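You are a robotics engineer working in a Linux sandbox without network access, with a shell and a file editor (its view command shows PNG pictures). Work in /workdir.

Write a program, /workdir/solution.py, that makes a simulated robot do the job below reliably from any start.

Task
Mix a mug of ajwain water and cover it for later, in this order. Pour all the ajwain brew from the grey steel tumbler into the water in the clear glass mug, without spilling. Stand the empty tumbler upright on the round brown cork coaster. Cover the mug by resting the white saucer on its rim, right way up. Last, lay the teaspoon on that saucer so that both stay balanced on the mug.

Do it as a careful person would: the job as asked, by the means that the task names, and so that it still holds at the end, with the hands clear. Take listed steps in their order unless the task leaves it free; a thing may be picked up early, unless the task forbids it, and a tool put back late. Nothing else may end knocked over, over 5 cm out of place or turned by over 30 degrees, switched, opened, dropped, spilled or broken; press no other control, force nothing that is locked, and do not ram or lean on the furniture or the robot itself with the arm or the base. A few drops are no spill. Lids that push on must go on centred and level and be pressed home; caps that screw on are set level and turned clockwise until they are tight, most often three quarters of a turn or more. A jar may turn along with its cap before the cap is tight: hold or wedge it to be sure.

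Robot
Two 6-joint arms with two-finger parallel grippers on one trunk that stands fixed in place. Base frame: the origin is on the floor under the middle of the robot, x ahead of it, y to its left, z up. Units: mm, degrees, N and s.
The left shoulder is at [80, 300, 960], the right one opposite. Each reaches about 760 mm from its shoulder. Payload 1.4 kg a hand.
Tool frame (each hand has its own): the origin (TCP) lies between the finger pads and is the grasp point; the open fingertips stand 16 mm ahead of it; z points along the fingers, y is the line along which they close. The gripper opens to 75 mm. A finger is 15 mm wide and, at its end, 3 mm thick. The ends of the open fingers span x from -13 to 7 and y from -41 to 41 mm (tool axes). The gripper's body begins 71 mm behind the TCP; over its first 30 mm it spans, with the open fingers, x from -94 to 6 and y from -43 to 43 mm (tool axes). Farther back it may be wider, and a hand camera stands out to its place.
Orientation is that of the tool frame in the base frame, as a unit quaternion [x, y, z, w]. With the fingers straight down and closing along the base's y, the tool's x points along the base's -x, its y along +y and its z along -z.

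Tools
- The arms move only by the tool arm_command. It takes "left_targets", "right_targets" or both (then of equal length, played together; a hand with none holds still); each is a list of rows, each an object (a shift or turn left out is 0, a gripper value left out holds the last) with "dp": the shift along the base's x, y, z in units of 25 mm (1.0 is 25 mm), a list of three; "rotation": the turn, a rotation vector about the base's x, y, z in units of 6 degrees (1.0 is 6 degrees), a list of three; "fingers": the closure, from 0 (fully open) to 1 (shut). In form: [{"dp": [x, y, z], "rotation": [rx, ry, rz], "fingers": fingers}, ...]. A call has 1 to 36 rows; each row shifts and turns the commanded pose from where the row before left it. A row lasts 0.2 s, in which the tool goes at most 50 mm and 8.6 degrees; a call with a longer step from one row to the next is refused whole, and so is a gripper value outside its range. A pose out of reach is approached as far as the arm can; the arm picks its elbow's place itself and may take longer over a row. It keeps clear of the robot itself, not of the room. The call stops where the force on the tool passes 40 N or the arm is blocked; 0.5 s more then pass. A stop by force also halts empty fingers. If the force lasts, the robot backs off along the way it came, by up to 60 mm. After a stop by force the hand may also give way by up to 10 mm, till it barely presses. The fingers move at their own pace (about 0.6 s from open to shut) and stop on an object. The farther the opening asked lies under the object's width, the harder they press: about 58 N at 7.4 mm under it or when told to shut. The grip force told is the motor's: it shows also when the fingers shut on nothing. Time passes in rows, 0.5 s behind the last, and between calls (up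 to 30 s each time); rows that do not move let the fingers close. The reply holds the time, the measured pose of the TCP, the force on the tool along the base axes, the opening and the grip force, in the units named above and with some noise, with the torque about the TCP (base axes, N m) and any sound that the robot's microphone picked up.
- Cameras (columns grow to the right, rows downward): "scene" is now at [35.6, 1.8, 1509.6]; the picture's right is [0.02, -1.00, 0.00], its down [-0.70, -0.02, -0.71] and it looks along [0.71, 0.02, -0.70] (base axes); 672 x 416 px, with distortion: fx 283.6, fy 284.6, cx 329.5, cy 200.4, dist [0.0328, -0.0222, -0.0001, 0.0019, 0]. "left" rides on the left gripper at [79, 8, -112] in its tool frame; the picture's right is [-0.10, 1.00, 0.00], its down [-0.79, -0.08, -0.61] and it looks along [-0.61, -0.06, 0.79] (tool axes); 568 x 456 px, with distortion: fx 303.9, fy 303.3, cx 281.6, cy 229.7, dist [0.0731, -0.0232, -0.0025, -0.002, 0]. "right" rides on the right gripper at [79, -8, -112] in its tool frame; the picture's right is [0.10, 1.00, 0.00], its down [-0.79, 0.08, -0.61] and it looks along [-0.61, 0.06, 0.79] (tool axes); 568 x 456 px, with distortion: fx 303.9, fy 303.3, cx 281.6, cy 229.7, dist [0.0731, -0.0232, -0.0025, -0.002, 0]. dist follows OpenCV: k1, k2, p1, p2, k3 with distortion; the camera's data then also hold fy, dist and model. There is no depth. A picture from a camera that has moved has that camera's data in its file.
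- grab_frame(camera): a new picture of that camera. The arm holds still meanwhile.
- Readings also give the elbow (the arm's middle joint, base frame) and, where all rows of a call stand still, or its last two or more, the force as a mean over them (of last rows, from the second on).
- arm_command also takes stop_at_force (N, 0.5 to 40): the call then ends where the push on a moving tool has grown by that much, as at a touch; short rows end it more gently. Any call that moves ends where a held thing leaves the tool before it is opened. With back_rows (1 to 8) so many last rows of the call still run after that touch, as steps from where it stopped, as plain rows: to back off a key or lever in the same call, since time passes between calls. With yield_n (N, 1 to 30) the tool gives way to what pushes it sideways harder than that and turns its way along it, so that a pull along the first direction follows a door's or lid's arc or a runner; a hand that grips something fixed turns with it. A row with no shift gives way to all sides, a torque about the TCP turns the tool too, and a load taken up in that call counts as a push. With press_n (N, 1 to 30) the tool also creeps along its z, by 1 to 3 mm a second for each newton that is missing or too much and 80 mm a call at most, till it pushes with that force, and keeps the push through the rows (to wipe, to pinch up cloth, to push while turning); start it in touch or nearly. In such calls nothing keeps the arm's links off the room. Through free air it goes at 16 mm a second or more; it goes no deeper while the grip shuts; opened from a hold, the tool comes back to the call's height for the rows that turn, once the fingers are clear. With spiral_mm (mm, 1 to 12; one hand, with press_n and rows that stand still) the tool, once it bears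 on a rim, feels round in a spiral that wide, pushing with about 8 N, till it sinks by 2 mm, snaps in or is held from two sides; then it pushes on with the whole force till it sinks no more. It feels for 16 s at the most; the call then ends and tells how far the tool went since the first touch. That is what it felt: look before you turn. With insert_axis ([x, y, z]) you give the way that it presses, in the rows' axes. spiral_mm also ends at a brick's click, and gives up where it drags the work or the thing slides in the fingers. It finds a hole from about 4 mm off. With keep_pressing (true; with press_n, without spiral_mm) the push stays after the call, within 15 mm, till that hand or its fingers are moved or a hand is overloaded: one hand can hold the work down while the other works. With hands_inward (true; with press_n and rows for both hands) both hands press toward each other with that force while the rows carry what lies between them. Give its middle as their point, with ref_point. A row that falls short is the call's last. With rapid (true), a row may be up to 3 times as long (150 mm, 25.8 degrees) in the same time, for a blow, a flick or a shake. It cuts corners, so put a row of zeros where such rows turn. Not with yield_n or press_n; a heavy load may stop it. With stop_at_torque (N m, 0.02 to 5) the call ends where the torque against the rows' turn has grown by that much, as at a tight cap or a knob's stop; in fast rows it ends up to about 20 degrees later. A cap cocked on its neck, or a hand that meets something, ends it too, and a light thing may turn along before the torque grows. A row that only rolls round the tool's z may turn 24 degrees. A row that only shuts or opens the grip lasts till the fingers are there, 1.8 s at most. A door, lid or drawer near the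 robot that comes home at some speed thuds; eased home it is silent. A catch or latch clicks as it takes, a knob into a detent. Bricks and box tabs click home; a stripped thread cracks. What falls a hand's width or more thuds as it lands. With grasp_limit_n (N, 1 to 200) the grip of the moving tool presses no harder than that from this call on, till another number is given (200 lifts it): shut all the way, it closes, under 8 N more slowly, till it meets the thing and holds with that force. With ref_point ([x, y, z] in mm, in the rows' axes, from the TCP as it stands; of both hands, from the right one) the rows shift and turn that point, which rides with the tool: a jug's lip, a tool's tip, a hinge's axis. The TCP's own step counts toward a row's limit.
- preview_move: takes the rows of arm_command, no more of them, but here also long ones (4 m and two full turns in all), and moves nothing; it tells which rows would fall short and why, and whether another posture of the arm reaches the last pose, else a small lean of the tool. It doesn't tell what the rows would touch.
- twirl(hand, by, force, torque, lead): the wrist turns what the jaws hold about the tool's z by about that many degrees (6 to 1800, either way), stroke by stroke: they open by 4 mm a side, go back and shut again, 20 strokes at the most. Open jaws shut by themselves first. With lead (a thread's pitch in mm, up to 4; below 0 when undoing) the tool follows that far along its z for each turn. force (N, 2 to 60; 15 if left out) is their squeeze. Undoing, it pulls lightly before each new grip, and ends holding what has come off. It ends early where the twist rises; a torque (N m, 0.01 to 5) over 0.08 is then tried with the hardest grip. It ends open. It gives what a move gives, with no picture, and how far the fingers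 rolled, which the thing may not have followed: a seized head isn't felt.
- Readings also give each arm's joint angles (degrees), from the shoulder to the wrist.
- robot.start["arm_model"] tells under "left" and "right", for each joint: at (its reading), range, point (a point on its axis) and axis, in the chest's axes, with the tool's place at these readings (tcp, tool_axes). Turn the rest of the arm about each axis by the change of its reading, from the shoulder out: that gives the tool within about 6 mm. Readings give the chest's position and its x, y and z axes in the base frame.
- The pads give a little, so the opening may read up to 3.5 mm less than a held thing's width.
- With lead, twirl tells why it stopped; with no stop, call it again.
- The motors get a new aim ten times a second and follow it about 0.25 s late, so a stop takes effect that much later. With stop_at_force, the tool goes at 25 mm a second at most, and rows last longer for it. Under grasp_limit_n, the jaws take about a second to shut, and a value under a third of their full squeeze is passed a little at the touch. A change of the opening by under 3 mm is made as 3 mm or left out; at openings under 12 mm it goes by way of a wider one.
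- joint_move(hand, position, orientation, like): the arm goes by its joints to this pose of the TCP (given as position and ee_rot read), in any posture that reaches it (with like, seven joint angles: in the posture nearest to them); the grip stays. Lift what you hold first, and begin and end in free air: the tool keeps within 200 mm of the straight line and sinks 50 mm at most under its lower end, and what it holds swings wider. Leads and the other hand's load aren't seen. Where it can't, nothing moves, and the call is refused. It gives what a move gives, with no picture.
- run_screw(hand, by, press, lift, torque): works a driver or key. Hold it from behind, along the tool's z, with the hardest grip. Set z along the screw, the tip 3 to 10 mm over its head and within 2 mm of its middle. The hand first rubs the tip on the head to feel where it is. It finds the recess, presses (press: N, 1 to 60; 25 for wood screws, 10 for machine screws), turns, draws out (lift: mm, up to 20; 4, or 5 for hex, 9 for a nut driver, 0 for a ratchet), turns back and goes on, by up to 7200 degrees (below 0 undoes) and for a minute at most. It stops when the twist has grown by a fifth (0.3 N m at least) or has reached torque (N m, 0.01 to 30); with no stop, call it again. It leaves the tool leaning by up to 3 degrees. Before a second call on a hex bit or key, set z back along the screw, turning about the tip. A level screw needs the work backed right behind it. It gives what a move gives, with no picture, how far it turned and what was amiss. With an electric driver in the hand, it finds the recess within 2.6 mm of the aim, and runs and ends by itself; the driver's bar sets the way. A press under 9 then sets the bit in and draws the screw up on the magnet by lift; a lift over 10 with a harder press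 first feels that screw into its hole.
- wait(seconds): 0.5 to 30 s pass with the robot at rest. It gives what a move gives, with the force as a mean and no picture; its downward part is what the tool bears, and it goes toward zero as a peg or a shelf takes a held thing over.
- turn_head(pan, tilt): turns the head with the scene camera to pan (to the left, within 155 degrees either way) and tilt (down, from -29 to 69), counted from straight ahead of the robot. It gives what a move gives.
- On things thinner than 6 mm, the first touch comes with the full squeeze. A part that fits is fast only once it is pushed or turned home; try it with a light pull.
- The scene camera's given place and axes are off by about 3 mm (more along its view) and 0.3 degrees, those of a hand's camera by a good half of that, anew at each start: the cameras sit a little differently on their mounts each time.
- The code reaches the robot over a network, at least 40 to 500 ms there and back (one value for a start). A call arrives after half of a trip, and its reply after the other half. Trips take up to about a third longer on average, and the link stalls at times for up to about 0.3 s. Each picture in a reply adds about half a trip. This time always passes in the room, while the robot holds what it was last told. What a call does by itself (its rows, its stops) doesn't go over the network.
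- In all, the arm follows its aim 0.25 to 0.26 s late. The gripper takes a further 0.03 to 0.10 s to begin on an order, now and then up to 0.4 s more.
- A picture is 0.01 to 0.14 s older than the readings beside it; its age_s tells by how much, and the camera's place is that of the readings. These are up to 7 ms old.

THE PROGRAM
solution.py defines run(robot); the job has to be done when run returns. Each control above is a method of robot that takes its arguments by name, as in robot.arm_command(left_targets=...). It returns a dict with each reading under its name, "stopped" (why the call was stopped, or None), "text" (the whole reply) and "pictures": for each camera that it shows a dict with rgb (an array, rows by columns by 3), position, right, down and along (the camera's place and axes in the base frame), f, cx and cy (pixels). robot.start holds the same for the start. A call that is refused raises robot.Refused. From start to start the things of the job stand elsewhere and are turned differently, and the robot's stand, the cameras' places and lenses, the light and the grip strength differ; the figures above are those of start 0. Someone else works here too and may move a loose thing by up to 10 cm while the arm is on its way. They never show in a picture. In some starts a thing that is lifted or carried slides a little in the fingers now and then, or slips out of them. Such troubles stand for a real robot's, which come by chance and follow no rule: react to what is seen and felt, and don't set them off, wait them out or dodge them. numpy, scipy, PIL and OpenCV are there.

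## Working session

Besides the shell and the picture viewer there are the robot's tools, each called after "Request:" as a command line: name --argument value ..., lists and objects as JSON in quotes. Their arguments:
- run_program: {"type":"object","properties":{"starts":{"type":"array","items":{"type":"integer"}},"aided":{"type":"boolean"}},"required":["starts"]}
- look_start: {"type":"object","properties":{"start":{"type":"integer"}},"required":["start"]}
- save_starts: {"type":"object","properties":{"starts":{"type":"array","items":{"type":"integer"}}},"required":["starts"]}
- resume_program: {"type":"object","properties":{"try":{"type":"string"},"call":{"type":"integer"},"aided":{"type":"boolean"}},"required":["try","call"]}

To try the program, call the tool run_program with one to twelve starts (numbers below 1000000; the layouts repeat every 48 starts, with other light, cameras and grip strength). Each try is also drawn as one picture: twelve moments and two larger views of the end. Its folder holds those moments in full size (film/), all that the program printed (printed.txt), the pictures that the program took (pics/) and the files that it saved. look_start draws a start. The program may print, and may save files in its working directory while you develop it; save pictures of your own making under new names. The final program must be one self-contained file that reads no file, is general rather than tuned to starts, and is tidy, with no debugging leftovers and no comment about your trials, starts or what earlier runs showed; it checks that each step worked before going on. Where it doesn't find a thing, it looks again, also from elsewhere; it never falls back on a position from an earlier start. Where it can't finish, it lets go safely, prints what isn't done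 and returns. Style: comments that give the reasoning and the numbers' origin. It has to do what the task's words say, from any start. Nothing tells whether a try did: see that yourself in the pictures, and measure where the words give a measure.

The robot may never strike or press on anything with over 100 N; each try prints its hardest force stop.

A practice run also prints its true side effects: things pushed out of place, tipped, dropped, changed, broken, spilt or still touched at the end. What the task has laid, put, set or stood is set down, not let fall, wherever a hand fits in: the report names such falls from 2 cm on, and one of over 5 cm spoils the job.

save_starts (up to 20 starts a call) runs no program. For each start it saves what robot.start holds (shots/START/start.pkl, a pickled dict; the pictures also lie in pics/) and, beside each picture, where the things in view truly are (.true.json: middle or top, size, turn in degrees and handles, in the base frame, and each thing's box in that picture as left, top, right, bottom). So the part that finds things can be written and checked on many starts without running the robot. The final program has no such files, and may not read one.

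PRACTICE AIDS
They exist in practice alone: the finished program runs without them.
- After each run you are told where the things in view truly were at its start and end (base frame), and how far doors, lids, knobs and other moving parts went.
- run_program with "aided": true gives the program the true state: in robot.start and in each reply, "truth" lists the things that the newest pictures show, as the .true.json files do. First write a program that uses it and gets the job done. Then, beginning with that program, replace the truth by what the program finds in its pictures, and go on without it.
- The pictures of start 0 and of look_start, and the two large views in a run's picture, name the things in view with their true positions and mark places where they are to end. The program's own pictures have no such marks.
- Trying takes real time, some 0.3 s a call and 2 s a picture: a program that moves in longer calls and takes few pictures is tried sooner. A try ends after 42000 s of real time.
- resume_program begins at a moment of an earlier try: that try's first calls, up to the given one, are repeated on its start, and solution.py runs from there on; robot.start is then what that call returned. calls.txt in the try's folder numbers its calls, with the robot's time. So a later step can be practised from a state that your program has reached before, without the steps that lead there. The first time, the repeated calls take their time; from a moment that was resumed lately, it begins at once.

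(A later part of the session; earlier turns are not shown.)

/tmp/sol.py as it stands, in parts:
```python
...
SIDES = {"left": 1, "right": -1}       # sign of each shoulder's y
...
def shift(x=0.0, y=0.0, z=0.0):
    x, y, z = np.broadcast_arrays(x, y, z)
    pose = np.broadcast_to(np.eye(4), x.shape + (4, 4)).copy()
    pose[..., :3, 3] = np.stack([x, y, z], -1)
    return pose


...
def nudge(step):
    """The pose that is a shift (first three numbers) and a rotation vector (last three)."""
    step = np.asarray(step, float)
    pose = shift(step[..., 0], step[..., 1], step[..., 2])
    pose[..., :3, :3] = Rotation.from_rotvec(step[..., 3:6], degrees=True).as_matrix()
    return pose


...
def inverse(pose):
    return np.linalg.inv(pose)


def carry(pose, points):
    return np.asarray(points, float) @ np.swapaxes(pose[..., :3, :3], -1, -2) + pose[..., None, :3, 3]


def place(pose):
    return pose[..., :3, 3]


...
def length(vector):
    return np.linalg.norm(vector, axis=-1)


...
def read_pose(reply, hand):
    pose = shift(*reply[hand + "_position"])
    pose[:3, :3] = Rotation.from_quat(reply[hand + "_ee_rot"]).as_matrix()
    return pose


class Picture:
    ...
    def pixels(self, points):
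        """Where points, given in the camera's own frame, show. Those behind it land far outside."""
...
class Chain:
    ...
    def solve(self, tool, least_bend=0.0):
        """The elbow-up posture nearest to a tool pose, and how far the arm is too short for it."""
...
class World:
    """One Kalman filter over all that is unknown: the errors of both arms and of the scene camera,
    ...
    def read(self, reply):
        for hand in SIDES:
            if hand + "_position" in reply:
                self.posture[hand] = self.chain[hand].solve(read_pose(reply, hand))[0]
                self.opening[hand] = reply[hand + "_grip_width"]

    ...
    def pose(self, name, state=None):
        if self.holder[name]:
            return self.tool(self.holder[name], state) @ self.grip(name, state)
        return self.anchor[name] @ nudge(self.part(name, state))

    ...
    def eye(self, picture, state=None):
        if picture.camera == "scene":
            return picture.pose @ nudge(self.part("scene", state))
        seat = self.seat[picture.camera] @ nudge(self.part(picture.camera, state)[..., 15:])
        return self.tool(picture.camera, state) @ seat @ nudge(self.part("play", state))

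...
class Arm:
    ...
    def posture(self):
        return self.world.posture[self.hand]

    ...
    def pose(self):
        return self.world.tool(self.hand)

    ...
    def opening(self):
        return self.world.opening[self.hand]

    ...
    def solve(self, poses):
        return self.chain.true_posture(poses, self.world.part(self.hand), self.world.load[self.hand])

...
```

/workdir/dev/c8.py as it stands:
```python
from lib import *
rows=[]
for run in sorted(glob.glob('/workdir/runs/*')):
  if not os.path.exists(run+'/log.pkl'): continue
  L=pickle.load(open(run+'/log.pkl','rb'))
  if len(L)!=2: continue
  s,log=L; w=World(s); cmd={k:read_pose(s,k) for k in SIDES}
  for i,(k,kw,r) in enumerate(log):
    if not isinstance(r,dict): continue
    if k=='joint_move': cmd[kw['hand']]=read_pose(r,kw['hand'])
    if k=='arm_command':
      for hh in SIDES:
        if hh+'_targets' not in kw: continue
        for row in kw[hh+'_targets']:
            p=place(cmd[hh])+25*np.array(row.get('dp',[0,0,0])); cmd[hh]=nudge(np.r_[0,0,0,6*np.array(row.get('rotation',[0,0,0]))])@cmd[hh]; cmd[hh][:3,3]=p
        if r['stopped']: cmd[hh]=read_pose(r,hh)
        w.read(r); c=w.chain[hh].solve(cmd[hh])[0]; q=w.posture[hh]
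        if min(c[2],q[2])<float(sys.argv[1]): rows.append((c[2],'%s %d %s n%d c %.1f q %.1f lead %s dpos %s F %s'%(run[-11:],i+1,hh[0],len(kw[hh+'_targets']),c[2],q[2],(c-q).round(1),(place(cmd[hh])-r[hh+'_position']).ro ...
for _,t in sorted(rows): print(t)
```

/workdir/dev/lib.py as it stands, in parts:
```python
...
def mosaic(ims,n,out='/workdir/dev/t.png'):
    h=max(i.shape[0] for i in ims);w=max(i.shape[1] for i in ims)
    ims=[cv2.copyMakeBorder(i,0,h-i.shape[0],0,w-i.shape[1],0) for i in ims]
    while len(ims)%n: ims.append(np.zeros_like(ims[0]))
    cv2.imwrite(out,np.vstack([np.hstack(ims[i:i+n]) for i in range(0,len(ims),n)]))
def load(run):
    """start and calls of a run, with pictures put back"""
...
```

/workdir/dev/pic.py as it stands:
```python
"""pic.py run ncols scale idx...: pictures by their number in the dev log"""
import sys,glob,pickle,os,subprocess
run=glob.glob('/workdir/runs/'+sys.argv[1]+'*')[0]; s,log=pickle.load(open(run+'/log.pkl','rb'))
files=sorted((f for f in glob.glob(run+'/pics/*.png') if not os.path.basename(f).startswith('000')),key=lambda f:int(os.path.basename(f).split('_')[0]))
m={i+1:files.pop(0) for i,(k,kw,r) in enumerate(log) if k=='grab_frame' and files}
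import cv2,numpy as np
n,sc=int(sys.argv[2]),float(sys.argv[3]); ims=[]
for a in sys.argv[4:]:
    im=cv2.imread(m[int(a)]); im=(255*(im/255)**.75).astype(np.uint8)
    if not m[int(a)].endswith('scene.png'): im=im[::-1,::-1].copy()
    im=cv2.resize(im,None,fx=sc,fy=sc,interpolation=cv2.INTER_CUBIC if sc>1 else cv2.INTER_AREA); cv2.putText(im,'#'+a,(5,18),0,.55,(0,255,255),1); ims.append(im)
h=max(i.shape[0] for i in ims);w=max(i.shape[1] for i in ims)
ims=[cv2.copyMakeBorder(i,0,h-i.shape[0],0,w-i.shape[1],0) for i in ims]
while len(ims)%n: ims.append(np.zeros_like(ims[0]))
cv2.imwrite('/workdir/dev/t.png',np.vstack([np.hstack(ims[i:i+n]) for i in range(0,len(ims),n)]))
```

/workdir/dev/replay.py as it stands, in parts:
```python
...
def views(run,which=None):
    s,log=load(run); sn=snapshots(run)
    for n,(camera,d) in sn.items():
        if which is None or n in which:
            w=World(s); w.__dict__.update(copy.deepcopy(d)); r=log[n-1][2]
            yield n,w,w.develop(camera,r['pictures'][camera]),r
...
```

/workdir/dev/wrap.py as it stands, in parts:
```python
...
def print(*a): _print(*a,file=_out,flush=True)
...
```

```bash
cd /workdir/dev; sed -i "s|if len(L)!=2: continue|if len(L)!=2 or not len(L[1]) or len(L[1][0])!=3: continue|" c8.py; python c8.py 38
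```

```text
/013_start2 164 l n11 c 8.3 q 8.3 lead [ 0.1  0.1 -0.  -0.  -0.3 -0. ] dpos [ 0.4  0.5 -0.3] F [-0.4, -0.1, -1.7]
/013_start0 165 r n3 c 9.3 q 4.5 lead [-0.  -3.   4.8 -2.9  0.  -0.2] dpos [-0.5 -0.7  7.9] F [5.3, 2.6, -1.3]
/013_start0 164 r n5 c 9.6 q 10.6 lead [ 0.   0.4 -1.1  1.1  0.  -0.1] dpos [-1.6 -0.2  0.1] F [2.1, -0.3, 0.5]
/013_start0 159 r n8 c 9.6 q 3.6 lead [-0.  -3.7  6.  -4.5 -0.  -0.1] dpos [ 2.2  0.4 12.4] F [2.6, 1.5, -0.1]
/013_start0 162 r n10 c 9.6 q 5.0 lead [-0.1 -2.1  4.5 -0.7 -0.2  0.2] dpos [-5.5 -3.1 -6.6] F [4.6, 0.6, 2.1]
/013_start0 173 r n12 c 9.7 q 3.5 lead [-0.2 -2.5  6.1 -2.6  0.2 -0.2] dpos [-1.2 -2.4 -7.5] F [-2.9, -1.3, 0.4]
/012_start2 50 r n25 c 14.7 q 13.5 lead [ 0.3 -0.2  1.2 -0.5 -0.5  0.4] dpos [ 0.1  1.2 -3.2] F [-2.3, -1.3, -3.0]
/013_start0 163 r n5 c 14.9 q 13.2 lead [0.  0.6 1.7 0.9 0.  0.1] dpos [ -4.5  -1.2 -21.6] F [-10.6, -5.5, -2.5]
/012_start2 65 r n24 c 15.0 q 15.3 lead [ 0.  -0.4 -0.2  0.2 -0.1  0.2] dpos [-2.1 -1.2  3.4] F [2.7, 0.3, 1.4]
/012_start2 80 r n24 c 15.0 q 15.9 lead [ 0.2  0.2 -0.9  0.4 -0.4  0.6] dpos [-0.8  0.4  2.2] F [4.2, 2.5, 5.3]
/013_start0 166 r n3 c 15.2 q 13.7 lead [-0.2 -0.   1.5 -0.   0.1 -0.4] dpos [ -1.2  -2.6 -11. ] F [-11.6, -5.0, -4.8]
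/013_start2 156 l n3 c 15.3 q 15.4 lead [ 0.1  0.3 -0.1 -0.6 -0.3 -0.2] dpos [ 2.4 -0.6 -0.9] F [-7.2, 2.5, -3.9]
/013_start2 155 l n4 c 15.7 q 16.9 lead [ 0.1  0.9 -1.2  0.2 -0.3 -0.1] dpos [ 2.3 -0.7 -1.7] F [2.5, -1.5, 1.8]
/013_start2 150 l n7 c 15.7 q 16.1 lead [ 0.1  0.8 -0.4 -0.  -0.  -0.2] dpos [ 2.2  0.  -5.5] F [-1.4, 1.5, -0.5]
/012_start2 110 r n13 c 16.0 q 16.5 lead [-0.1  0.6 -0.5  0.3  0.2  0.1] dpos [ 1.5  0.5 -1.8] F [-1.3, 0.0, 0.6]
/012_start2 95 r n25 c 16.3 q 18.0 lead [-0.   1.2 -1.7  1.  -0.2  0.4] dpos [ 1.8  0.3 -1.5] F [-1.5, -2.6, -3.6]
/013_start0 161 r n5 c 16.3 q 16.4 lead [-0.   1.7 -0.1  2.9 -0.3  0.2] dpos [ -4.6  -3.1 -27.5] F [-12.4, -3.6, -3.4]
/012_start2 125 r n24 c 16.4 q 14.0 lead [ 0.3 -1.4  2.4 -1.4 -0.5  0.8] dpos [-1.7  0.1  0.9] F [-0.5, -1.5, -2.0]
/012_start2 155 r n13 c 16.8 q 14.2 lead [-0.3 -0.8  2.6 -1.2  0.1 -0.1] dpos [ 1.9 -1.  -5.1] F [-1.3, 0.3, -0.7]
/012_start2 140 r n24 c 16.9 q 17.6 lead [ 0.4  0.3 -0.7  0.3 -0.6  0.6] dpos [-0.8  1.4  1.3] F [-0.8, -0.4, -1.5]
/013_start2 23 r n21 c 17.0 q 16.8 lead [ 0.1  0.4  0.2 -0.3  0.2  0.6] dpos [-0.3  2.8 -4.1] F [0.8, -0.7, 0.2]
/013_start2 152 l n3 c 17.2 q 16.3 lead [ 0.1 -0.1  0.9 -0.4 -0.4 -0. ] dpos [-0.3  0.3 -4.2] F [1.9, -0.9, 2.7]
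/013_start2 157 l n3 c 17.2 q 15.1 lead [ 0.1 -1.8  2.1 -1.6 -0.3 -0.1] dpos [-0.5  0.5  9. ] F [0.5, -0.2, -1.1]
/013_start2 153 l n4 c 17.4 q 13.9 lead [ 0.2 -1.8  3.5 -2.5 -0.4  0. ] dpos [0.7 0.7 1.4] F [-5.2, 2.4, -3.2]
/013_start0 168 r n14 c 18.9 q 17.4 lead [-0.2  0.1  1.5  1.6  0.3 -0.1] dpos [ -6.5  -3.6 -16.3] F [0.0, -0.6, 2.2]
/013_start0 170 r n3 c 18.9 q 14.7 lead [-0.1 -1.2  4.2  0.4  0.1 -0.1] dpos [ -8.5  -4.4 -18.5] F [8.3, 3.4, 4.5]
/013_start0 171 r n2 c 18.9 q 16.1 lead [-0.2 -1.   2.8  0.1  0.1 -0.1] dpos [ -5.3  -3.7 -10. ] F [0.5, 0.6, 1.6]
/013_start2 154 l n3 c 20.0 q 19.1 lead [ 0.2 -1.2  0.9 -1.3 -0.4 -0.1] dpos [1.2 0.4 9.5] F [7.6, -3.1, 2.9]
/013_start0 155 r n30 c 21.6 q 19.7 lead [-0.  -0.   1.9 -1.4  0.1 -0.2] dpos [ 1.1  0.1 -9.5] F [1.8, 1.1, 2.7]
/013_start2 146 l n19 c 22.4 q 21.9 lead [ 0.2  0.3  0.4 -0.5  0.  -0.1] dpos [ 2.3  1.  -4.9] F [-6.7, 2.6, -4.3]
/011_start0 58 l n24 c 23.8 q 23.4 lead [-0.2 -0.9  0.4 -1.7  0.5  0.4] dpos [-0.4 -0.6 13.7] F [4.8, -4.3, 1.2]
/009_start0 6 l n25 c 24.2 q 23.8 lead [-0.1  0.4  0.4 -0.5  0.1 -0.2] dpos [ 0.3 -1.5 -5.3] F [-0.3, 2.1, 0.2]
/012_start2 63 r n31 c 24.9 q 25.4 lead [ 0.2  0.9 -0.5  0.3  0.6 -0.6] dpos [ 1.   2.3 -4.3] F [-6.1, 1.3, -1.3]
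/012_start2 48 r n31 c 25.2 q 24.5 lead [ 0.2  0.2  0.7 -0.6  0.5 -0.1] dpos [ 0.1  2.8 -3.4] F [6.6, -3.0, 2.7]
/013_start2 159 l n5 c 25.2 q 22.5 lead [ 0.2 -1.9  2.7 -2.3 -0.3  0.3] dpos [0.6 1.5 6.7] F [7.6, -4.7, 2.8]
/013_start2 161 l n3 c 25.3 q 24.5 lead [ 0.1 -0.8  0.8 -0.7 -0.2  0.3] dpos [-0.   0.7  4.8] F [7.4, -3.1, 3.6]
/013_start2 162 l n2 c 25.3 q 24.9 lead [ 0.2 -0.6  0.3 -0.4 -0.4  0.3] dpos [0.1 0.8 4.9] F [4.6, -1.9, 1.9]
/012_start2 78 r n31 c 25.7 q 26.7 lead [ 0.   1.  -1.   0.9  0.5 -0.7] dpos [ 0.8  0.9 -2.8] F [-4.1, 0.6, -0.7]
/011_start0 33 l n26 c 25.8 q 27.8 lead [ 0.2  0.8 -2.  -0.8 -0.5  0.3] dpos [ 3.8 -2.3  9.9] F [-6.8, 5.0, -4.7]
/010_start0 34 l n26 c 26.0 q 27.9 lead [ 0.1  0.7 -1.9 -0.7  0.1  0.3] dpos [ 3.9 -1.4 10.9] F [-6.9, 5.0, -4.7]
/012_start2 93 r n31 c 26.0 q 24.7 lead [ 0.1  0.   1.3 -1.4  0.7  0.5] dpos [ 0.8  1.6 -4.1] F [-2.9, 1.0, 0.2]
/012_start2 123 r n31 c 27.0 q 26.5 lead [ 0.2  0.3  0.5 -0.6  0.6 -0.3] dpos [ 0.5  2.9 -3.4] F [-6.9, 1.4, -3.0]
/013_start0 24 r n25 c 27.1 q 26.1 lead [-0.2 -0.3  1.  -0.5  0.2  0.4] dpos [-0.7 -0.6 -2.5] F [-4.3, 0.3, -2.0]
/012_start0 24 r n25 c 27.4 q 27.9 lead [-0.   0.7 -0.6  0.8  0.1  0.5] dpos [-1.2  0.4 -3.3] F [-5.0, 0.9, -1.4]
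/012_start2 138 r n31 c 27.5 q 27.4 lead [ 0.2  0.2  0.   0.2  0.6 -0.2] dpos [-1.2  3.1 -0.9] F [-2.3, 0.8, 0.0]
/012_start3 8 l n16 c 27.7 q 27.1 lead [ 0.2 -1.1  0.6  0.1  0.   0.5] dpos [-2.1  4.   6.8] F [5.0, -2.9, 2.7]
/013_start3 8 l n16 c 27.8 q 27.8 lead [ 0.1 -0.7  0.1  0.2  0.4  0.1] dpos [-1.7  2.9  5.9] F [2.6, -1.4, 1.1]
/011_start0 48 l n21 c 29.0 q 29.0 lead [ 0.1 -1.3  0.1 -2.1 -0.5 -0.6] dpos [-0.1 -0.7 22.5] F [3.5, -3.2, 0.5]
/011_start0 76 l n28 c 29.8 q 30.4 lead [-0.2  0.8 -0.5  0.4 -0.   0.3] dpos [-0.7 -2.1 -6.4] F [-1.2, 1.7, -0.4]
/012_start0 6 l n25 c 29.9 q 29.7 lead [ 0.   0.4  0.2 -0.6 -0.2  0.1] dpos [ 1.3 -1.5 -3.7] F [-5.3, 5.7, -2.0]
/013_start0 6 l n25 c 29.9 q 30.7 lead [ 0.   0.9 -0.8  0.4 -0.2  0.2] dpos [ 0.9 -1.6 -5. ] F [-3.5, 3.9, -1.0]
/013_start2 128 l n7 c 30.3 q 31.5 lead [ 0.2  1.1 -1.1  0.1 -0.8  0.5] dpos [ 1.4 -2.8 -3.2] F [-4.2, 5.8, -1.7]
/011_start0 11 l n25 c 30.5 q 30.8 lead [-0.2  0.9 -0.4 -0.4 -0.   0.1] dpos [ 0.6 -3.7 -5.8] F [-4.2, 5.1, -1.1]
/010_start0 11 l n25 c 30.5 q 30.8 lead [-0.2  0.4 -0.3  0.3 -0.1  0.2] dpos [-1.1 -1.4 -3. ] F [2.3, -2.2, 1.1]
/009_start0 10 l n34 c 31.0 q 31.0 lead [-0.1  0.6 -0.1 -0.1  0.2 -0.4] dpos [ 1.2 -1.6 -4.8] F [-5.1, 4.1, -2.5]
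/013_start0 80 l n25 c 31.3 q 31.7 lead [-0.   0.7 -0.4 -0.1 -0.1  0.2] dpos [ 1.2 -1.8 -4.4] F [-0.7, 1.6, 0.4]
/012_start0 101 r n13 c 31.4 q 30.9 lead [ 0.1  0.1  0.5 -0.2 -0.3  0.1] dpos [ 0.7  0.3 -2.8] F [-4.4, -2.1, -7.5]
/013_start2 133 l n4 c 31.6 q 31.0 lead [-0.2 -0.4  0.6 -0.5 -0.   0.1] dpos [-1.1 -0.8  0.6] F [2.3, -3.5, 2.2]
/013_start2 135 l n4 c 31.6 q 31.3 lead [-0.1 -0.2  0.3 -0.1 -0.1 -0.1] dpos [-1.  -0.2  0.7] F [1.4, -0.3, -0.1]
/012_start0 86 r n13 c 31.8 q 32.2 lead [ 0.4  0.5 -0.4  0.3 -0.6  0.1] dpos [ 0.9  1.5 -1.8] F [-2.2, -1.3, -3.3]
/012_start0 71 r n13 c 32.1 q 34.7 lead [ 0.3  1.6 -2.6  1.5 -0.5  0.2] dpos [2.1 1.2 0.3] F [-2.1, -1.2, -3.4]
/011_start0 57 l n24 c 32.3 q 33.2 lead [-0.3 -1.2 -0.9 -0.5  0.2  0.1] dpos [-1.9 -1.7 23.2] F [2.1, -1.4, -2.5]
/010_start0 18 l n21 c 32.5 q 33.4 lead [-0.1  0.7 -0.9  0.7 -0.1  0.4] dpos [ 0.1 -0.5 -0.8] F [-3.8, 2.3, -4.1]
/010_start0 20 l n2 c 32.5 q 33.3 lead [-0.1  0.6 -0.8  0.7 -0.1  0.3] dpos [ 0.1 -0.4 -0.9] F [-3.1, 1.8, -3.6]
/012_start0 56 r n13 c 32.5 q 33.5 lead [ 0.2  0.7 -1.   0.7 -0.4  0.3] dpos [ 0.7  0.6 -0.8] F [-2.1, -1.9, -3.6]
/012_start0 161 r n13 c 32.7 q 33.7 lead [ 0.   0.7 -1.   0.5 -0.4 -0. ] dpos [ 1.6 -0.4 -0.5] F [-2.7, -1.5, -4.8]
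/013_start0 19 r n24 c 32.8 q 32.8 lead [-0.3  0.4  0.   0.1 -0.3  0.2] dpos [ 2.1 -3.6 -4.5] F [-1.4, 0.0, 0.0]
/011_start0 18 l n21 c 32.8 q 33.1 lead [-0.3  0.1 -0.2  0.2  0.4 -0. ] dpos [-0.4 -0.6 -0.1] F [-1.0, 0.9, -1.2]
/011_start0 20 l n2 c 32.8 q 33.0 lead [-0.2  0.1 -0.2  0.2  0.4 -0. ] dpos [-0.4 -0.5 -0.1] F [-0.6, -0.9, -0.6]
/012_start0 146 r n13 c 32.9 q 34.4 lead [-0.2  1.1 -1.6  0.9  0.1  0.1] dpos [ 2.3 -0.3 -0.5] F [-2.2, -1.0, -3.7]
/012_start0 131 r n13 c 33.0 q 34.2 lead [-0.1  1.  -1.3  0.9 -0.3 -0. ] dpos [ 1.5 -1.  -1.3] F [-3.0, -1.9, -4.4]
/012_start0 13 l n21 c 33.0 q 33.1 lead [-0.1  0.2 -0.1  0.4  0.1  0.5] dpos [-0.9  0.4 -1.1] F [0.6, -0.4, -0.7]
/013_start2 132 l n4 c 33.1 q 33.7 lead [-0.  -0.6 -0.7 -0.1  0.3  0.2] dpos [ 1.8 -1.6 10. ] F [0.3, -0.8, -2.0]
/013_start2 136 l n4 c 33.1 q 32.8 lead [-0.  -0.2  0.3 -0.5  0.2  0. ] dpos [ 1.  -0.5  1. ] F [2.9, -4.5, 1.4]
/013_start2 131 l n4 c 33.1 q 32.3 lead [ 0.1 -0.3  0.7 -0.4  0.  -0.2] dpos [ 0.2  1.  -0.6] F [0.2, -0.5, 0.2]
/013_start2 134 l n4 c 33.1 q 33.3 lead [-0.1 -0.2 -0.2 -0.1 -0.5 -0.1] dpos [-1.8 -2.5  3.4] F [3.7, -4.2, 2.7]
/012_start0 116 r n13 c 33.1 q 33.6 lead [ 0.2  0.3 -0.5  0.5 -0.3 -0.1] dpos [-0.2  0.3 -0.6] F [-2.8, -1.7, -3.9]
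/013_start0 13 l n21 c 33.3 q 33.0 lead [-0.1 -0.   0.4 -0.   0.2  0.3] dpos [-0.5  0.2 -1.6] F [-0.5, 0.3, -1.1]
/012_start0 19 r n24 c 34.5 q 34.1 lead [-0.3  0.2  0.4 -0.2 -0.1  0.3] dpos [ 1.6 -2.9 -3.3] F [-5.5, -2.1, -3.1]
/011_start0 50 l n31 c 34.8 q 35.3 lead [ 0.2  0.1 -0.4 -1.6 -0.4 -0.6] dpos [ 2.4 -0.6  8.5] F [-3.5, 1.3, -0.2]
/012_start3 50 l n32 c 35.5 q 35.4 lead [ 0.2  0.1  0.2 -1.2 -0.8 -0.6] dpos [0.7 0.7 2.5] F [0.1, -0.6, -0.1]
/012_start2 6 l n26 c 35.5 q 34.7 lead [-0.2  0.2  0.8 -0.7  0.2  0.1] dpos [-0.8 -1.1 -6.6] F [-6.6, 6.2, -2.0]
/012_start3 51 l n32 c 36.0 q 35.4 lead [ 0.3  0.1  0.6 -1.7 -0.5 -0.9] dpos [1.2 2.  0.1] F [-7.6, 1.3, -1.7]
/013_start0 83 l n19 c 36.1 q 35.7 lead [ 0.3 -0.9  0.3  0.  -0.2 -0.3] dpos [1.1 2.9 7.7] F [-1.5, 1.1, -1.1]
/013_start2 125 l n22 c 36.2 q 36.0 lead [ 0.1  0.2  0.3 -0.6 -0.3  0.2] dpos [ 0.9 -1.7 -2. ] F [-3.6, 5.0, -3.2]
/011_start0 52 l n31 c 36.2 q 37.6 lead [ 0.2  1.  -1.3 -0.9 -0.7 -0.9] dpos [ 2.5 -0.7  3.2] F [-3.1, 1.0, -0.1]
/013_start3 54 l n32 c 36.7 q 36.4 lead [ 0.2  0.1  0.3 -0.9 -0.4 -0.5] dpos [ 0.9  1.6 -0.7] F [-0.8, -0.1, 0.2]
/013_start2 6 l n25 c 36.7 q 37.2 lead [-0.   0.7 -0.5  0.5 -0.2  0.1] dpos [-0.5 -1.  -6. ] F [-8.7, 8.2, -3.3]
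/013_start0 50 l n22 c 37.8 q 38.1 lead [ 0.1  0.2 -0.3 -1.9 -0.4 -0.6] dpos [ 2.5 -1.2  7. ] F [-0.3, 0.6, 0.0]
/013_start0 48 l n32 c 37.9 q 39.5 lead [ 0.4  0.4 -1.6 -0.7 -1.  -0.5] dpos [ 3.4 -0.8 11.8] F [-6.8, 4.9, -2.7]
/013_start0 57 l n24 c 37.9 q 39.0 lead [-0.1 -0.9 -1.1 -0.1 -0.   0.3] dpos [-0.8 -0.4 19.7] F [4.0, -3.0, -1.5]
```

```bash
cd /workdir/dev; cat > c9.py <<'E'
from lib import *
from scipy.optimize import least_squares
for run in sys.argv[1:]:
  run=glob.glob('/workdir/runs/'+run+'*')[0]
  s,log=pickle.load(open(run+'/log.pkl','rb')); w=World(s); cmd={k:read_pose(s,k) for k in SIDES}; D={h:[] for h in SIDES}
  for i,(k,kw,r) in enumerate(log):
    if not isinstance(r,dict): continue
    if k=='joint_move': cmd[kw['hand']]=shift(*kw['position']); cmd[kw['hand']][:3,:3]=Rotation.from_quat(kw['orientation']).as_matrix()
    if k=='arm_command':
      for hh in SIDES:
        if hh+'_targets' not in kw: continue
        cs=[cmd[hh]]
        for row in kw[hh+'_targets']:
            p=place(cmd[hh])+25*np.array(row.get('dp',[0,0,0])); cmd[hh]=nudge(np.r_[0,0,0,6*np.array(row.get('rotation',[0,0,0]))])@cmd[hh]; cmd[hh][:3,3]=p; cs.append(cmd[hh])
        if r['stopped']: cmd[hh]=read_pose(r,hh); continue
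        w.read(r); q=w.posture[hh]
        if len(cs)>8 and w.opening[hh]>20 and abs(w.opening[hh]-64)>6 and q[2]>30:
            c=w.chain[hh].solve(np.array(cs))[0]; d=c[-1]-c[-7]; D[hh].append((cmd[hh],q,np.clip(d/1.5,-1,1)))
  for h in SIDES:
    if len(D[h])<6: continue
    C,Q,S=map(np.array,zip(*D[h]))
    def res(x):
        c=C.copy(); c[:,:3,3]+=x[:3]; c[:,:3,:3]=Rotation.from_rotvec(x[3:6],degrees=True).as_matrix()@c[:,:3,:3]
        return (w.chain[h].solve(c)[0]-Q-S*x[6:]).ravel()
    f=least_squares(res,np.zeros(12),loss='soft_l1',f_scale=.3)
    print(run[-10:],h[0],len(C),'offset',f.x[:6],'stiction',f.x[6:],'rms',res(f.x).reshape(-1,6).std(0))
E
python c9.py 013_start0 013_start2 013_start3 012_start0 012_start2 012_start3 011_start0; python -c "
from lib import *
for i in (0,2,3):
    s,log=pickle.load(open('/workdir/runs/013_start%d/log.pkl'%i,'rb')); print([s[h+k] for h in SIDES for k in ('_position','_ee_rot')])"
```

```text
013_start0 l 29 offset [-0.92 -0.85 -0.68  0.07  0.1   0.03] stiction [0.21 0.63 0.39 0.32 0.4  0.24] rms [0.16 0.37 0.41 0.36 0.2  0.16]
013_start0 r 14 offset [ 0.34  0.95 -0.82  0.05  0.11  0.02] stiction [0.26 0.57 0.32 0.33 0.3  0.37] rms [0.13 0.19 0.22 0.12 0.16 0.24]
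013_start2 l 17 offset [-0.49 -0.05  0.95  0.03  0.05  0.04] stiction [0.15 0.59 0.35 0.22 0.14 0.52] rms [0.17 0.27 0.31 0.4  0.17 0.17]
013_start2 r 17 offset [-0.36  0.04 -1.46 -0.02  0.19  0.11] stiction [0.16 0.6  0.42 0.57 0.56 0.39] rms [0.18 0.19 0.27 0.17 0.22 0.14]
013_start3 l 19 offset [ 0.25 -0.03 -0.26  0.04  0.13  0.15] stiction [0.3  0.71 0.52 0.34 0.25 0.28] rms [0.16 0.31 0.29 0.26 0.17 0.17]
013_start3 r 9 offset [-0.46  0.14  0.32  0.1   0.17  0.07] stiction [0.25 0.6  0.46 0.43 0.03 0.37] rms [0.07 0.14 0.17 0.27 0.13 0.13]
012_start0 l 10 offset [ 0.22 -0.99 -0.45  0.07  0.07 -0.08] stiction [0.21 0.58 0.4  0.42 0.07 0.41] rms [0.11 0.35 0.21 0.06 0.17 0.15]
012_start0 r 29 offset [-0.21  0.91 -0.89  0.06  0.07  0.13] stiction [0.23 0.35 0.41 0.43 0.25 0.18] rms [0.33 0.34 0.55 0.33 0.35 0.26]
012_start2 l 10 offset [ 0.53 -0.48  1.94 -0.05 -0.09  0.04] stiction [ 0.18  0.62  0.12  0.2  -0.22  0.45] rms [0.23 0.35 0.4  0.23 0.15 0.26]
012_start2 r 17 offset [ 0.18  0.12  0.17 -0.07  0.01 -0.03] stiction [0.18 0.42 0.29 0.5  0.23 0.38] rms [0.13 0.2  0.25 0.16 0.17 0.14]
012_start3 l 9 offset [-0.29  0.23 -0.54  0.14  0.09  0.06] stiction [0.27 0.49 0.64 0.43 0.33 0.26] rms [0.19 0.43 0.19 0.22 0.18 0.21]
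012_start3 r 7 offset [-1.04  0.73 -0.24  0.    0.11  0.13] stiction [0.33 0.55 0.28 0.41 0.4  0.23] rms [0.06 0.24 0.18 0.2  0.08 0.07]
011_start0 l 21 offset [-0.88  0.42  0.14  0.01  0.13  0.12] stiction [0.21 0.63 0.42 0.41 0.45 0.19] rms [0.19 0.34 0.41 0.26 0.22 0.21]
011_start0 r 9 offset [-0.87 -0.36 -0.13 -0.04  0.13 -0.09] stiction [0.16 0.45 0.48 0.39 0.4  0.44] rms [0.07 0.2  0.23 0.21 0.13 0.17]
[[306.1, 297.9, 1033.1], [0.004, 1.0, -0.003, 0.002], [234.9, -460.5, 1034.7], [0.005, 1.0, 0.001, -0.004]]
[[306.1, 298.1, 1033.4], [0.004, 1.0, -0.004, 0.003], [236.4, -462.2, 1033.9], [0.004, 1.0, -0.002, -0.002]]
[[306.1, 300.7, 1033.0], [-0.001, 1.0, -0.004, 0.002], [237.0, -463.6, 1034.7], [0.002, 1.0, -0.007, 0.0]]
```

```bash
cd /workdir/runs; for r in 013_start0 013_start2 012_start0 012_start3 011_start0; do echo $r; grep -E "PICK tum|jaws0 .* w 6|tum\+.* d\[" $r/dev.txt | sed -E 's/ +(sau|coa|mug|tea)[-+][0-9./]*//g' | cut -c1-150; done; cat 013_start3/printed.txt | head -30; tail -5 013_start3/calls.txt
```

```text
013_start0
PICK tumbler left 1
 113 #40 jaws0   l  w 64.4 | est [489.7 108.8 956.8] 0 | true [499 104 958] tilt 3 yaw -103.0
     #43 left tum+ d[-2.2 -0.2  1.8  0.1  3.5 -0.2]
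     #45 left tum+ d[-0.1 -0.1  0.1  0.1  0.1 -0.2]
     #46 left tum+ d[ 0.1 -0.1  0.   0.1  0.1 -0.3]
     #49 left  tum+ d[ 1.6 -0.6  1.5  0.3 -0.1  0.1]
     #51 left  tum+0.71/2 d[-1.7  0.5  0.1 -0.4  3.4  0.4]
     #53 left  tum+ d[ 0.7  0.7 -0.2 -0.3 -2.9 -0.5]
     #55 left tum+ d[ 1.4  0.5 -0.2 -0.4 -0.5  0.6]
     #59 left tum+0.66/1 d[ 0.3 -0.2  0.3  0.4 -0.9 -1.1]
013_start2
PICK tumbler left 0
 101 #40 jaws0   l  w 68.2 | est [450.7  98.8 956.7] 0 | true [458 102 958] tilt 3 yaw -38.0
     #43 left tum+ d[-2.7  0.6  1.2 -1.3  2.2  2.3]
     #45 left tum+ d[ 0.1 -0.3 -0.5  0.1  0.   0.1]
     #46 left tum+ d[ 0.2 -0.3 -0.8  0.1  0.   0.2]
     #49 left  tum+ d[ 2.1 -0.4  1.4 -0.2 -1.6  0.9]
     #51 left  tum+0.67/1 d[ 0.3  0.5  1.1  0.1  0.1 -0.7]
     #55 left tum+ d[-0.8  0.5  0.   0.1  1.  -0.8]
     #59 left tum+ d[ 0.2 -0.1 -0.2 -0.1  0.1  0.5]
     #62 left tum+0.74/1 d[-1.6  0.5  1.6 -0.3 -0.6  0.2]
     #63 left find-coa? tum+ d[-1.4  0.4  1.5 -0.3 -0.5  0.3]
012_start0
PICK tumbler left 1
 120 #46 jaws0   l  w 64.1 | est [491.4 110.2 956.6] 0 | true [497 102 957] tilt 1 yaw -102.0
     #49 left tum+ d[-1.7 -0.1  1.9  0.   1.6  0.1]
     #51 left tum+ d[-0.4 -0.8  0.   0.6  2.1 -0.7]
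     #52 left tum+0.73/0  find-mug? d[-0.3 -0.7  0.2  0.6  2.  -0.7]
     #66 left tum+ d[-2.  -0.1  1.4  0.1 -0.8  0.1]
     #67 left tum+  find-mug? d[-2.  -0.1  1.4  0.  -0.8  0.1]
     #81 left tum+ d[ 0.   0.4 -0.1 -0.2  0.7 -0.2]
     #82 left tum+  find-mug? d[ 0.   0.4 -0.1 -0.2  0.7 -0.2]
     #96 left tum+ d[-0.2 -0.1 -0.1  0.   0.5  0.1]
     #97 left tum+  find-mug? d[-0.2 -0.1 -0.2  0.   0.6  0.1]
     #111 left tum+ d[-0.1 -0.   0.2 -0.  -0.1  0.2]
     #112 left tum+  find-mug? d[-0.1 -0.1  0.1 -0.   0.   0.1]
     #126 left tum+ d[-0.   0.  -0.2  0.   0.6 -0.2]
     #127 left tum+  find-mug? d[-0.   0.  -0.2  0.   0.5 -0.2]
     #141 left tum+ d[-0.   0.  -0.2 -0.   0.9  0.1]
     #142 left tum+  find-mug? d[-0.1 -0.  -0.2 -0.   0.8  0.1]
     #156 left tum+ d[-0.1 -0.2 -0.1  0.1  0.1  0.1]
     #157 left tum+  find-mug? d[-0.1 -0.1 -0.1  0.1  0.1  0.1]
012_start3
PICK tumbler left 0
 104 #40 jaws0   l  w 64.5 | est [402.9 153.7 956.3] 0 | true [410 154 958] tilt 2 yaw -113.0
     #43 left tum+ d[-2.9  0.1 -1.3 -0.3  1.6  0.6]
     #46 left tum+ d[ 0.1 -0.5 -5.8  0.3  5.3 -0.2]
011_start0
~~~~~~^^^^^^^^^^^^^^^^^^^^^^^^^^^^
  File "solution.py", line 679, in send
    raise Slipped(f"the {self.held} slipped out of the fingers")
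<run_path>.Slipped: the teaspoon slipped out of the fingers

129 296.5 s grab_frame
130 299.3 s arm_command
131 299.6 s grab_frame
132 300.0 s grab_frame
133 305.8 s arm_command
```

```bash
cd /workdir/dev; cat > d1.py <<'E'
from replay import *
ims=[]
for run in ('013_start0','013_start2','013_start3'):
    V=[(n,w,pic) for n,w,pic,r in views(run) if pic.camera=='scene' and 'mug' in w.anchor]
    print(run,[n for n,_,_ in V])
    after=[v for v in V if length(place(v[1].pose('tumbler'))-place(v[1].pose('coaster')))<30 and not v[1].holder['tumbler']]
    for n,w,pic in (V[0],after[0],V[-1]):
        c=pic.pixels(carry(inverse(w.eye(pic))@w.pose('mug'),[[0,0,60]]))[0]
        im=cv2.getRectSubPix(pic.rgb,(90,80),tuple(map(float,c))); im=np.clip(255*(im[...,::-1]/255)**.75,0,255).astype(np.uint8)
        im=cv2.resize(im,None,fx=4,fy=4,interpolation=cv2.INTER_CUBIC); cv2.putText(im,run[-6:]+' %d'%n,(5,18),0,.55,(0,255,255),1); ims.append(im)
mosaic(ims,3)
E
python d1.py
```

```text
013_start0 [16, 27, 31, 34, 47, 64, 77, 82, 86, 99, 112, 116, 119, 130, 135, 138, 158, 177]
013_start2 [15, 27, 31, 34, 47, 64, 82, 86, 90, 109, 122, 127, 130, 149, 168]
013_start3 [15, 27, 31, 34, 47, 63, 76, 81, 85, 98, 116, 120, 123]
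```

View /workdir/dev/t.png

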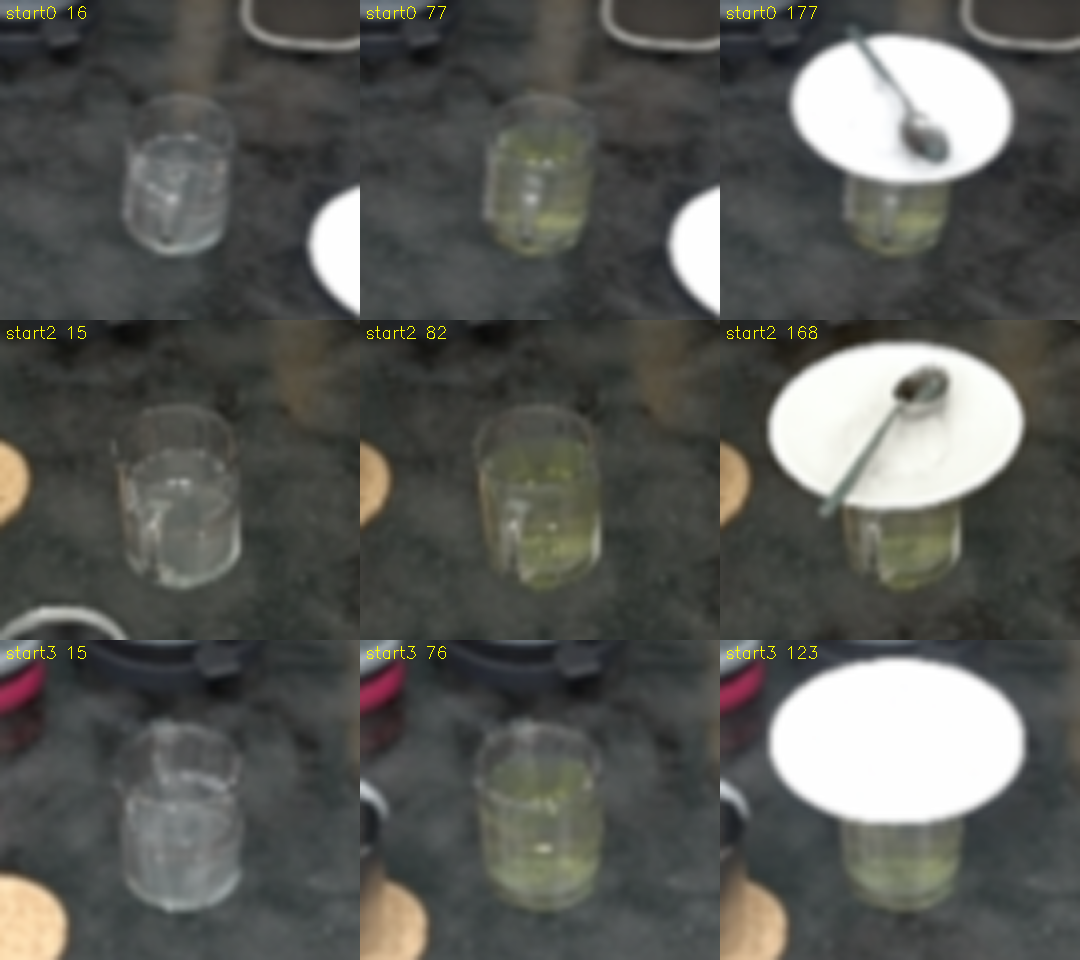

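```bash
cd /workdir/dev; grep -n "tea" ../runs/013_start2/dev.txt | tail -22 | cut -c1-170; python replay.py 3 013_start0:115,118,122,124 013_start3:119,122
```

```text
1:     #3 scene  find-sau!  find-coa!  find-tum!  find-mug!  find-tea!
5:     #13 left  sau+ coa+ tum+ mug+0.68/3 tea+
6:     #15 scene sau+ coa+ tum+ mug+ tea+
11:     #27 scene sau+ coa+ tum+ mug+ tea+
15:     #31 scene sau+ tum+ mug+ tea+
17:     #34 scene sau+ coa+ tum+ mug+ tea+
26:     #47 scene sau+ coa+ tea+  find-mug?
35:     #64 scene sau+ mug+ tea+  find-coa?
43:     #82 scene sau+ coa+ tum+ mug+ tea+
47:     #86 scene sau+ coa+ tum+ mug+ tea+
49:     #90 scene sau+ coa+ tum+ mug+ tea+
58:     #109 scene sau+ coa+ tum+ tea+  find-mug?
65:     #122 scene sau+ coa+ tum+ mug+ tea+
66:fetch teaspoon 12.087092794193188 9.993423661660216 False
67:PICK teaspoon left 12
68:     #126 left  tea+
69:     #127 scene sau+ coa+ tum+  find-tea?
70:     #129 left  tea+
71:     #130 scene sau+ coa+ tum+  find-tea?
77:fetch teaspoon 6.973475491853307 9.989490993869161 False
81:SET teaspoon [ 617.9   47.5 1013.5] lean 4 pitch 43
87:     #168 scene sau+ coa+ tum+ mug+ tea- find-tea?
```

View /workdir/dev/t.png

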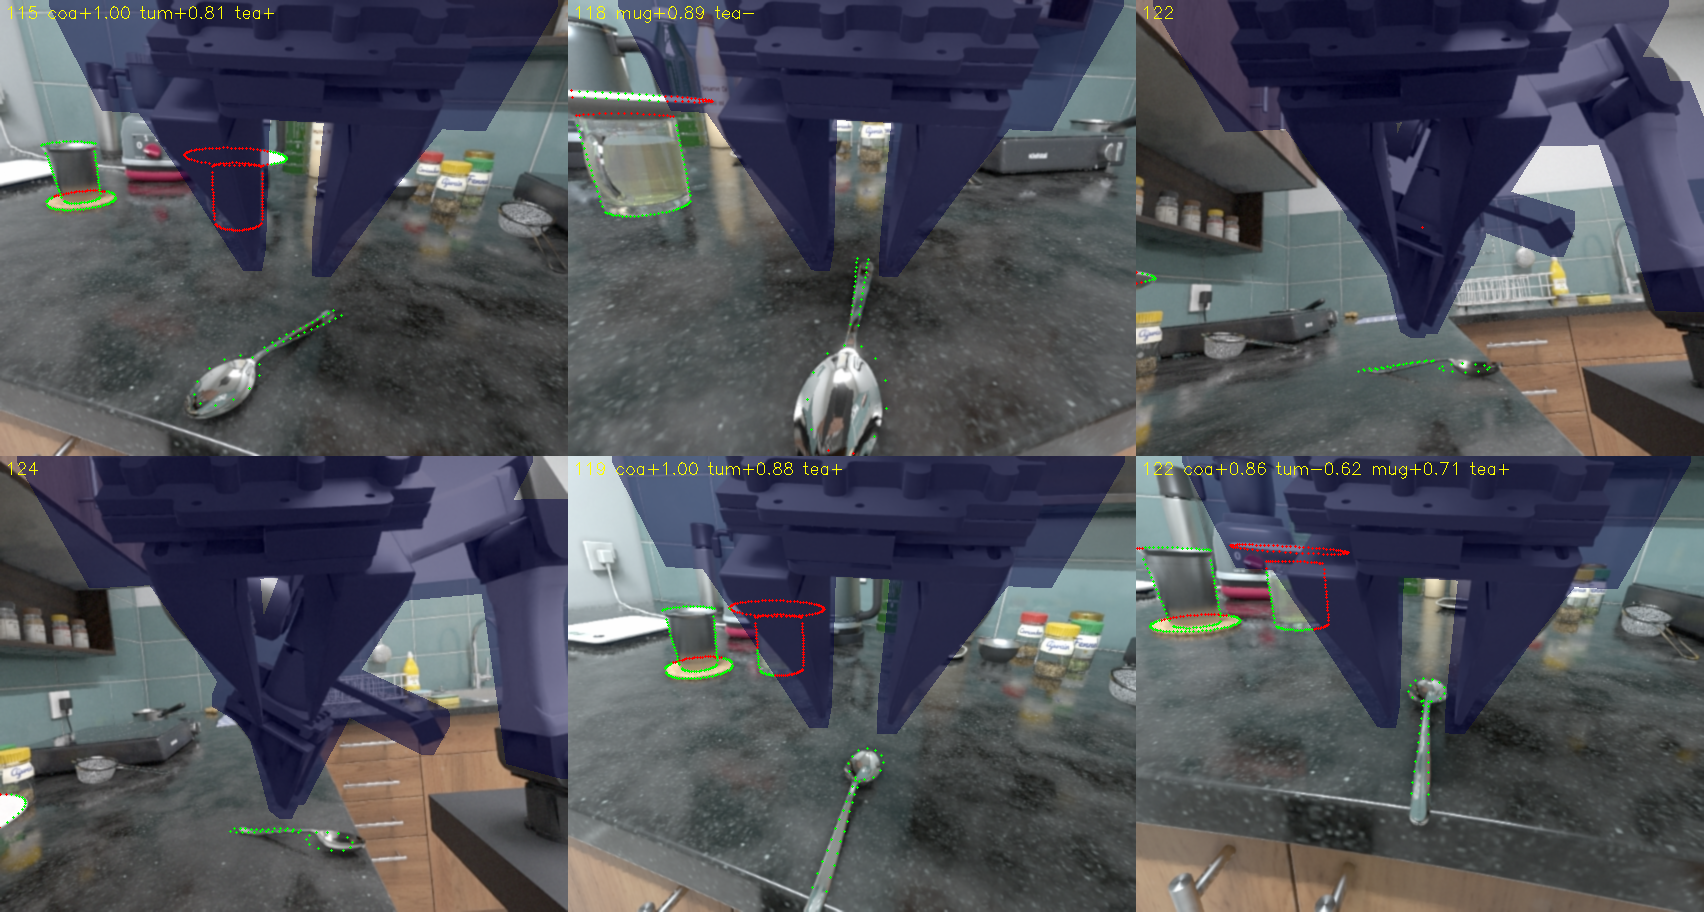

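```bash
cd /workdir/dev; cp -r ../src ../src_v2; cat > d2.py <<'E'
from lib import *
for run in ('013_start0','013_start2'):
  s,log=pickle.load(open(f'/workdir/runs/{run}/log.pkl','rb')); w=World(s)
  for h in SIDES:
    Q=[];J=[]
    for k,kw,r in log:
        if k=='arm_command' and h+'_targets' in kw: w.read(r); Q.append(w.posture[h]); J.append(np.array(r[h+'_joint angles'])[[0,1,3,4,5,6]])
    Q,J=np.array(Q),np.array(J); sg=np.sign([np.cov(Q[:,i],J[:,i])[0,1] for i in range(6)]); d=Q-sg*J; far=Q[:,2]>50
    print(run,h,sg,np.median(d,0),'sd',d[far].std(0),'at start',w.chain[h].solve(read_pose(s,h))[0]-sg*np.array(s[h+'_joint angles'])[[0,1,3,4,5,6]]-np.median(d,0))
    for q,e in sorted(zip(Q[~far,2],(d[~far]-np.median(d,0))[:,2]))[:12]: print('(%.0f %.1f)'%(q,e),end='')
    print()
E
python d2.py
```

```text
013_start0 left [-1.  1.  1.  1.  1. -1.] [ -0.   -89.98 -13.77  13.76 -90.    -0.02] sd [0.04 0.04 0.07 0.09 0.08 0.07] at start [-0.01 -0.03  0.03 -0.04 -0.05 -0.04]
(31 0.2)(32 0.1)(33 -0.1)(36 0.0)(38 -0.2)(39 -0.1)(40 0.1)(42 -0.2)(43 -0.2)(45 -0.0)(46 -0.0)(47 0.0)
013_start0 right [ 1.  1.  1.  1. -1.  1.] [ -0.02 -90.   -13.74  13.75  90.02  -0.03] sd [0.04 0.06 0.06 0.06 0.06 0.06] at start [-0.01  0.   -0.07 -0.01 -0.   -0.02]
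(4 0.1)(4 -0.1)(4 -0.7)(5 0.6)(11 0.6)(13 -0.0)(14 0.5)(15 0.3)(16 0.2)(16 0.7)(17 0.0)(20 -0.4)
013_start2 left [-1.  1.  1.  1.  1. -1.] [  0.01 -90.   -13.72  13.71 -90.01   0.  ] sd [0.06 0.04 0.07 0.08 0.1  0.04] at start [ 0.13 -0.11  0.06 -0.07 -0.05  0.1 ]
(8 0.1)(14 -0.8)(15 -0.6)(15 0.1)(16 0.2)(16 -0.1)(17 0.2)(19 -0.0)(22 0.1)(23 -0.2)(25 -0.4)(25 -0.0)
013_start2 right [ 1.  1.  1.  1. -1.  1.] [  0.02 -89.97 -13.78  13.73  89.99   0.  ] sd [0.04 0.04 0.07 0.08 0.05 0.05] at start [-0.02  0.04  0.07 -0.05 -0.01  0.05]
(17 -0.3)(45 0.0)(50 -0.1)
```

```bash
cd /workdir/dev; python pic.py 013_start0 3 0.7 46 55 59; cp t.png /tmp/1.png; python pic.py 013_start2 3 0.7 46 55 59; cp t.png /tmp/2.png; python pic.py 013_start3 3 0.7 46 55 59; python -c "
import cv2,numpy as np
cv2.imwrite('t.png',np.vstack([cv2.imread(f) for f in ('/tmp/1.png','/tmp/2.png','t.png')]))"
```

```text
(no output)
```

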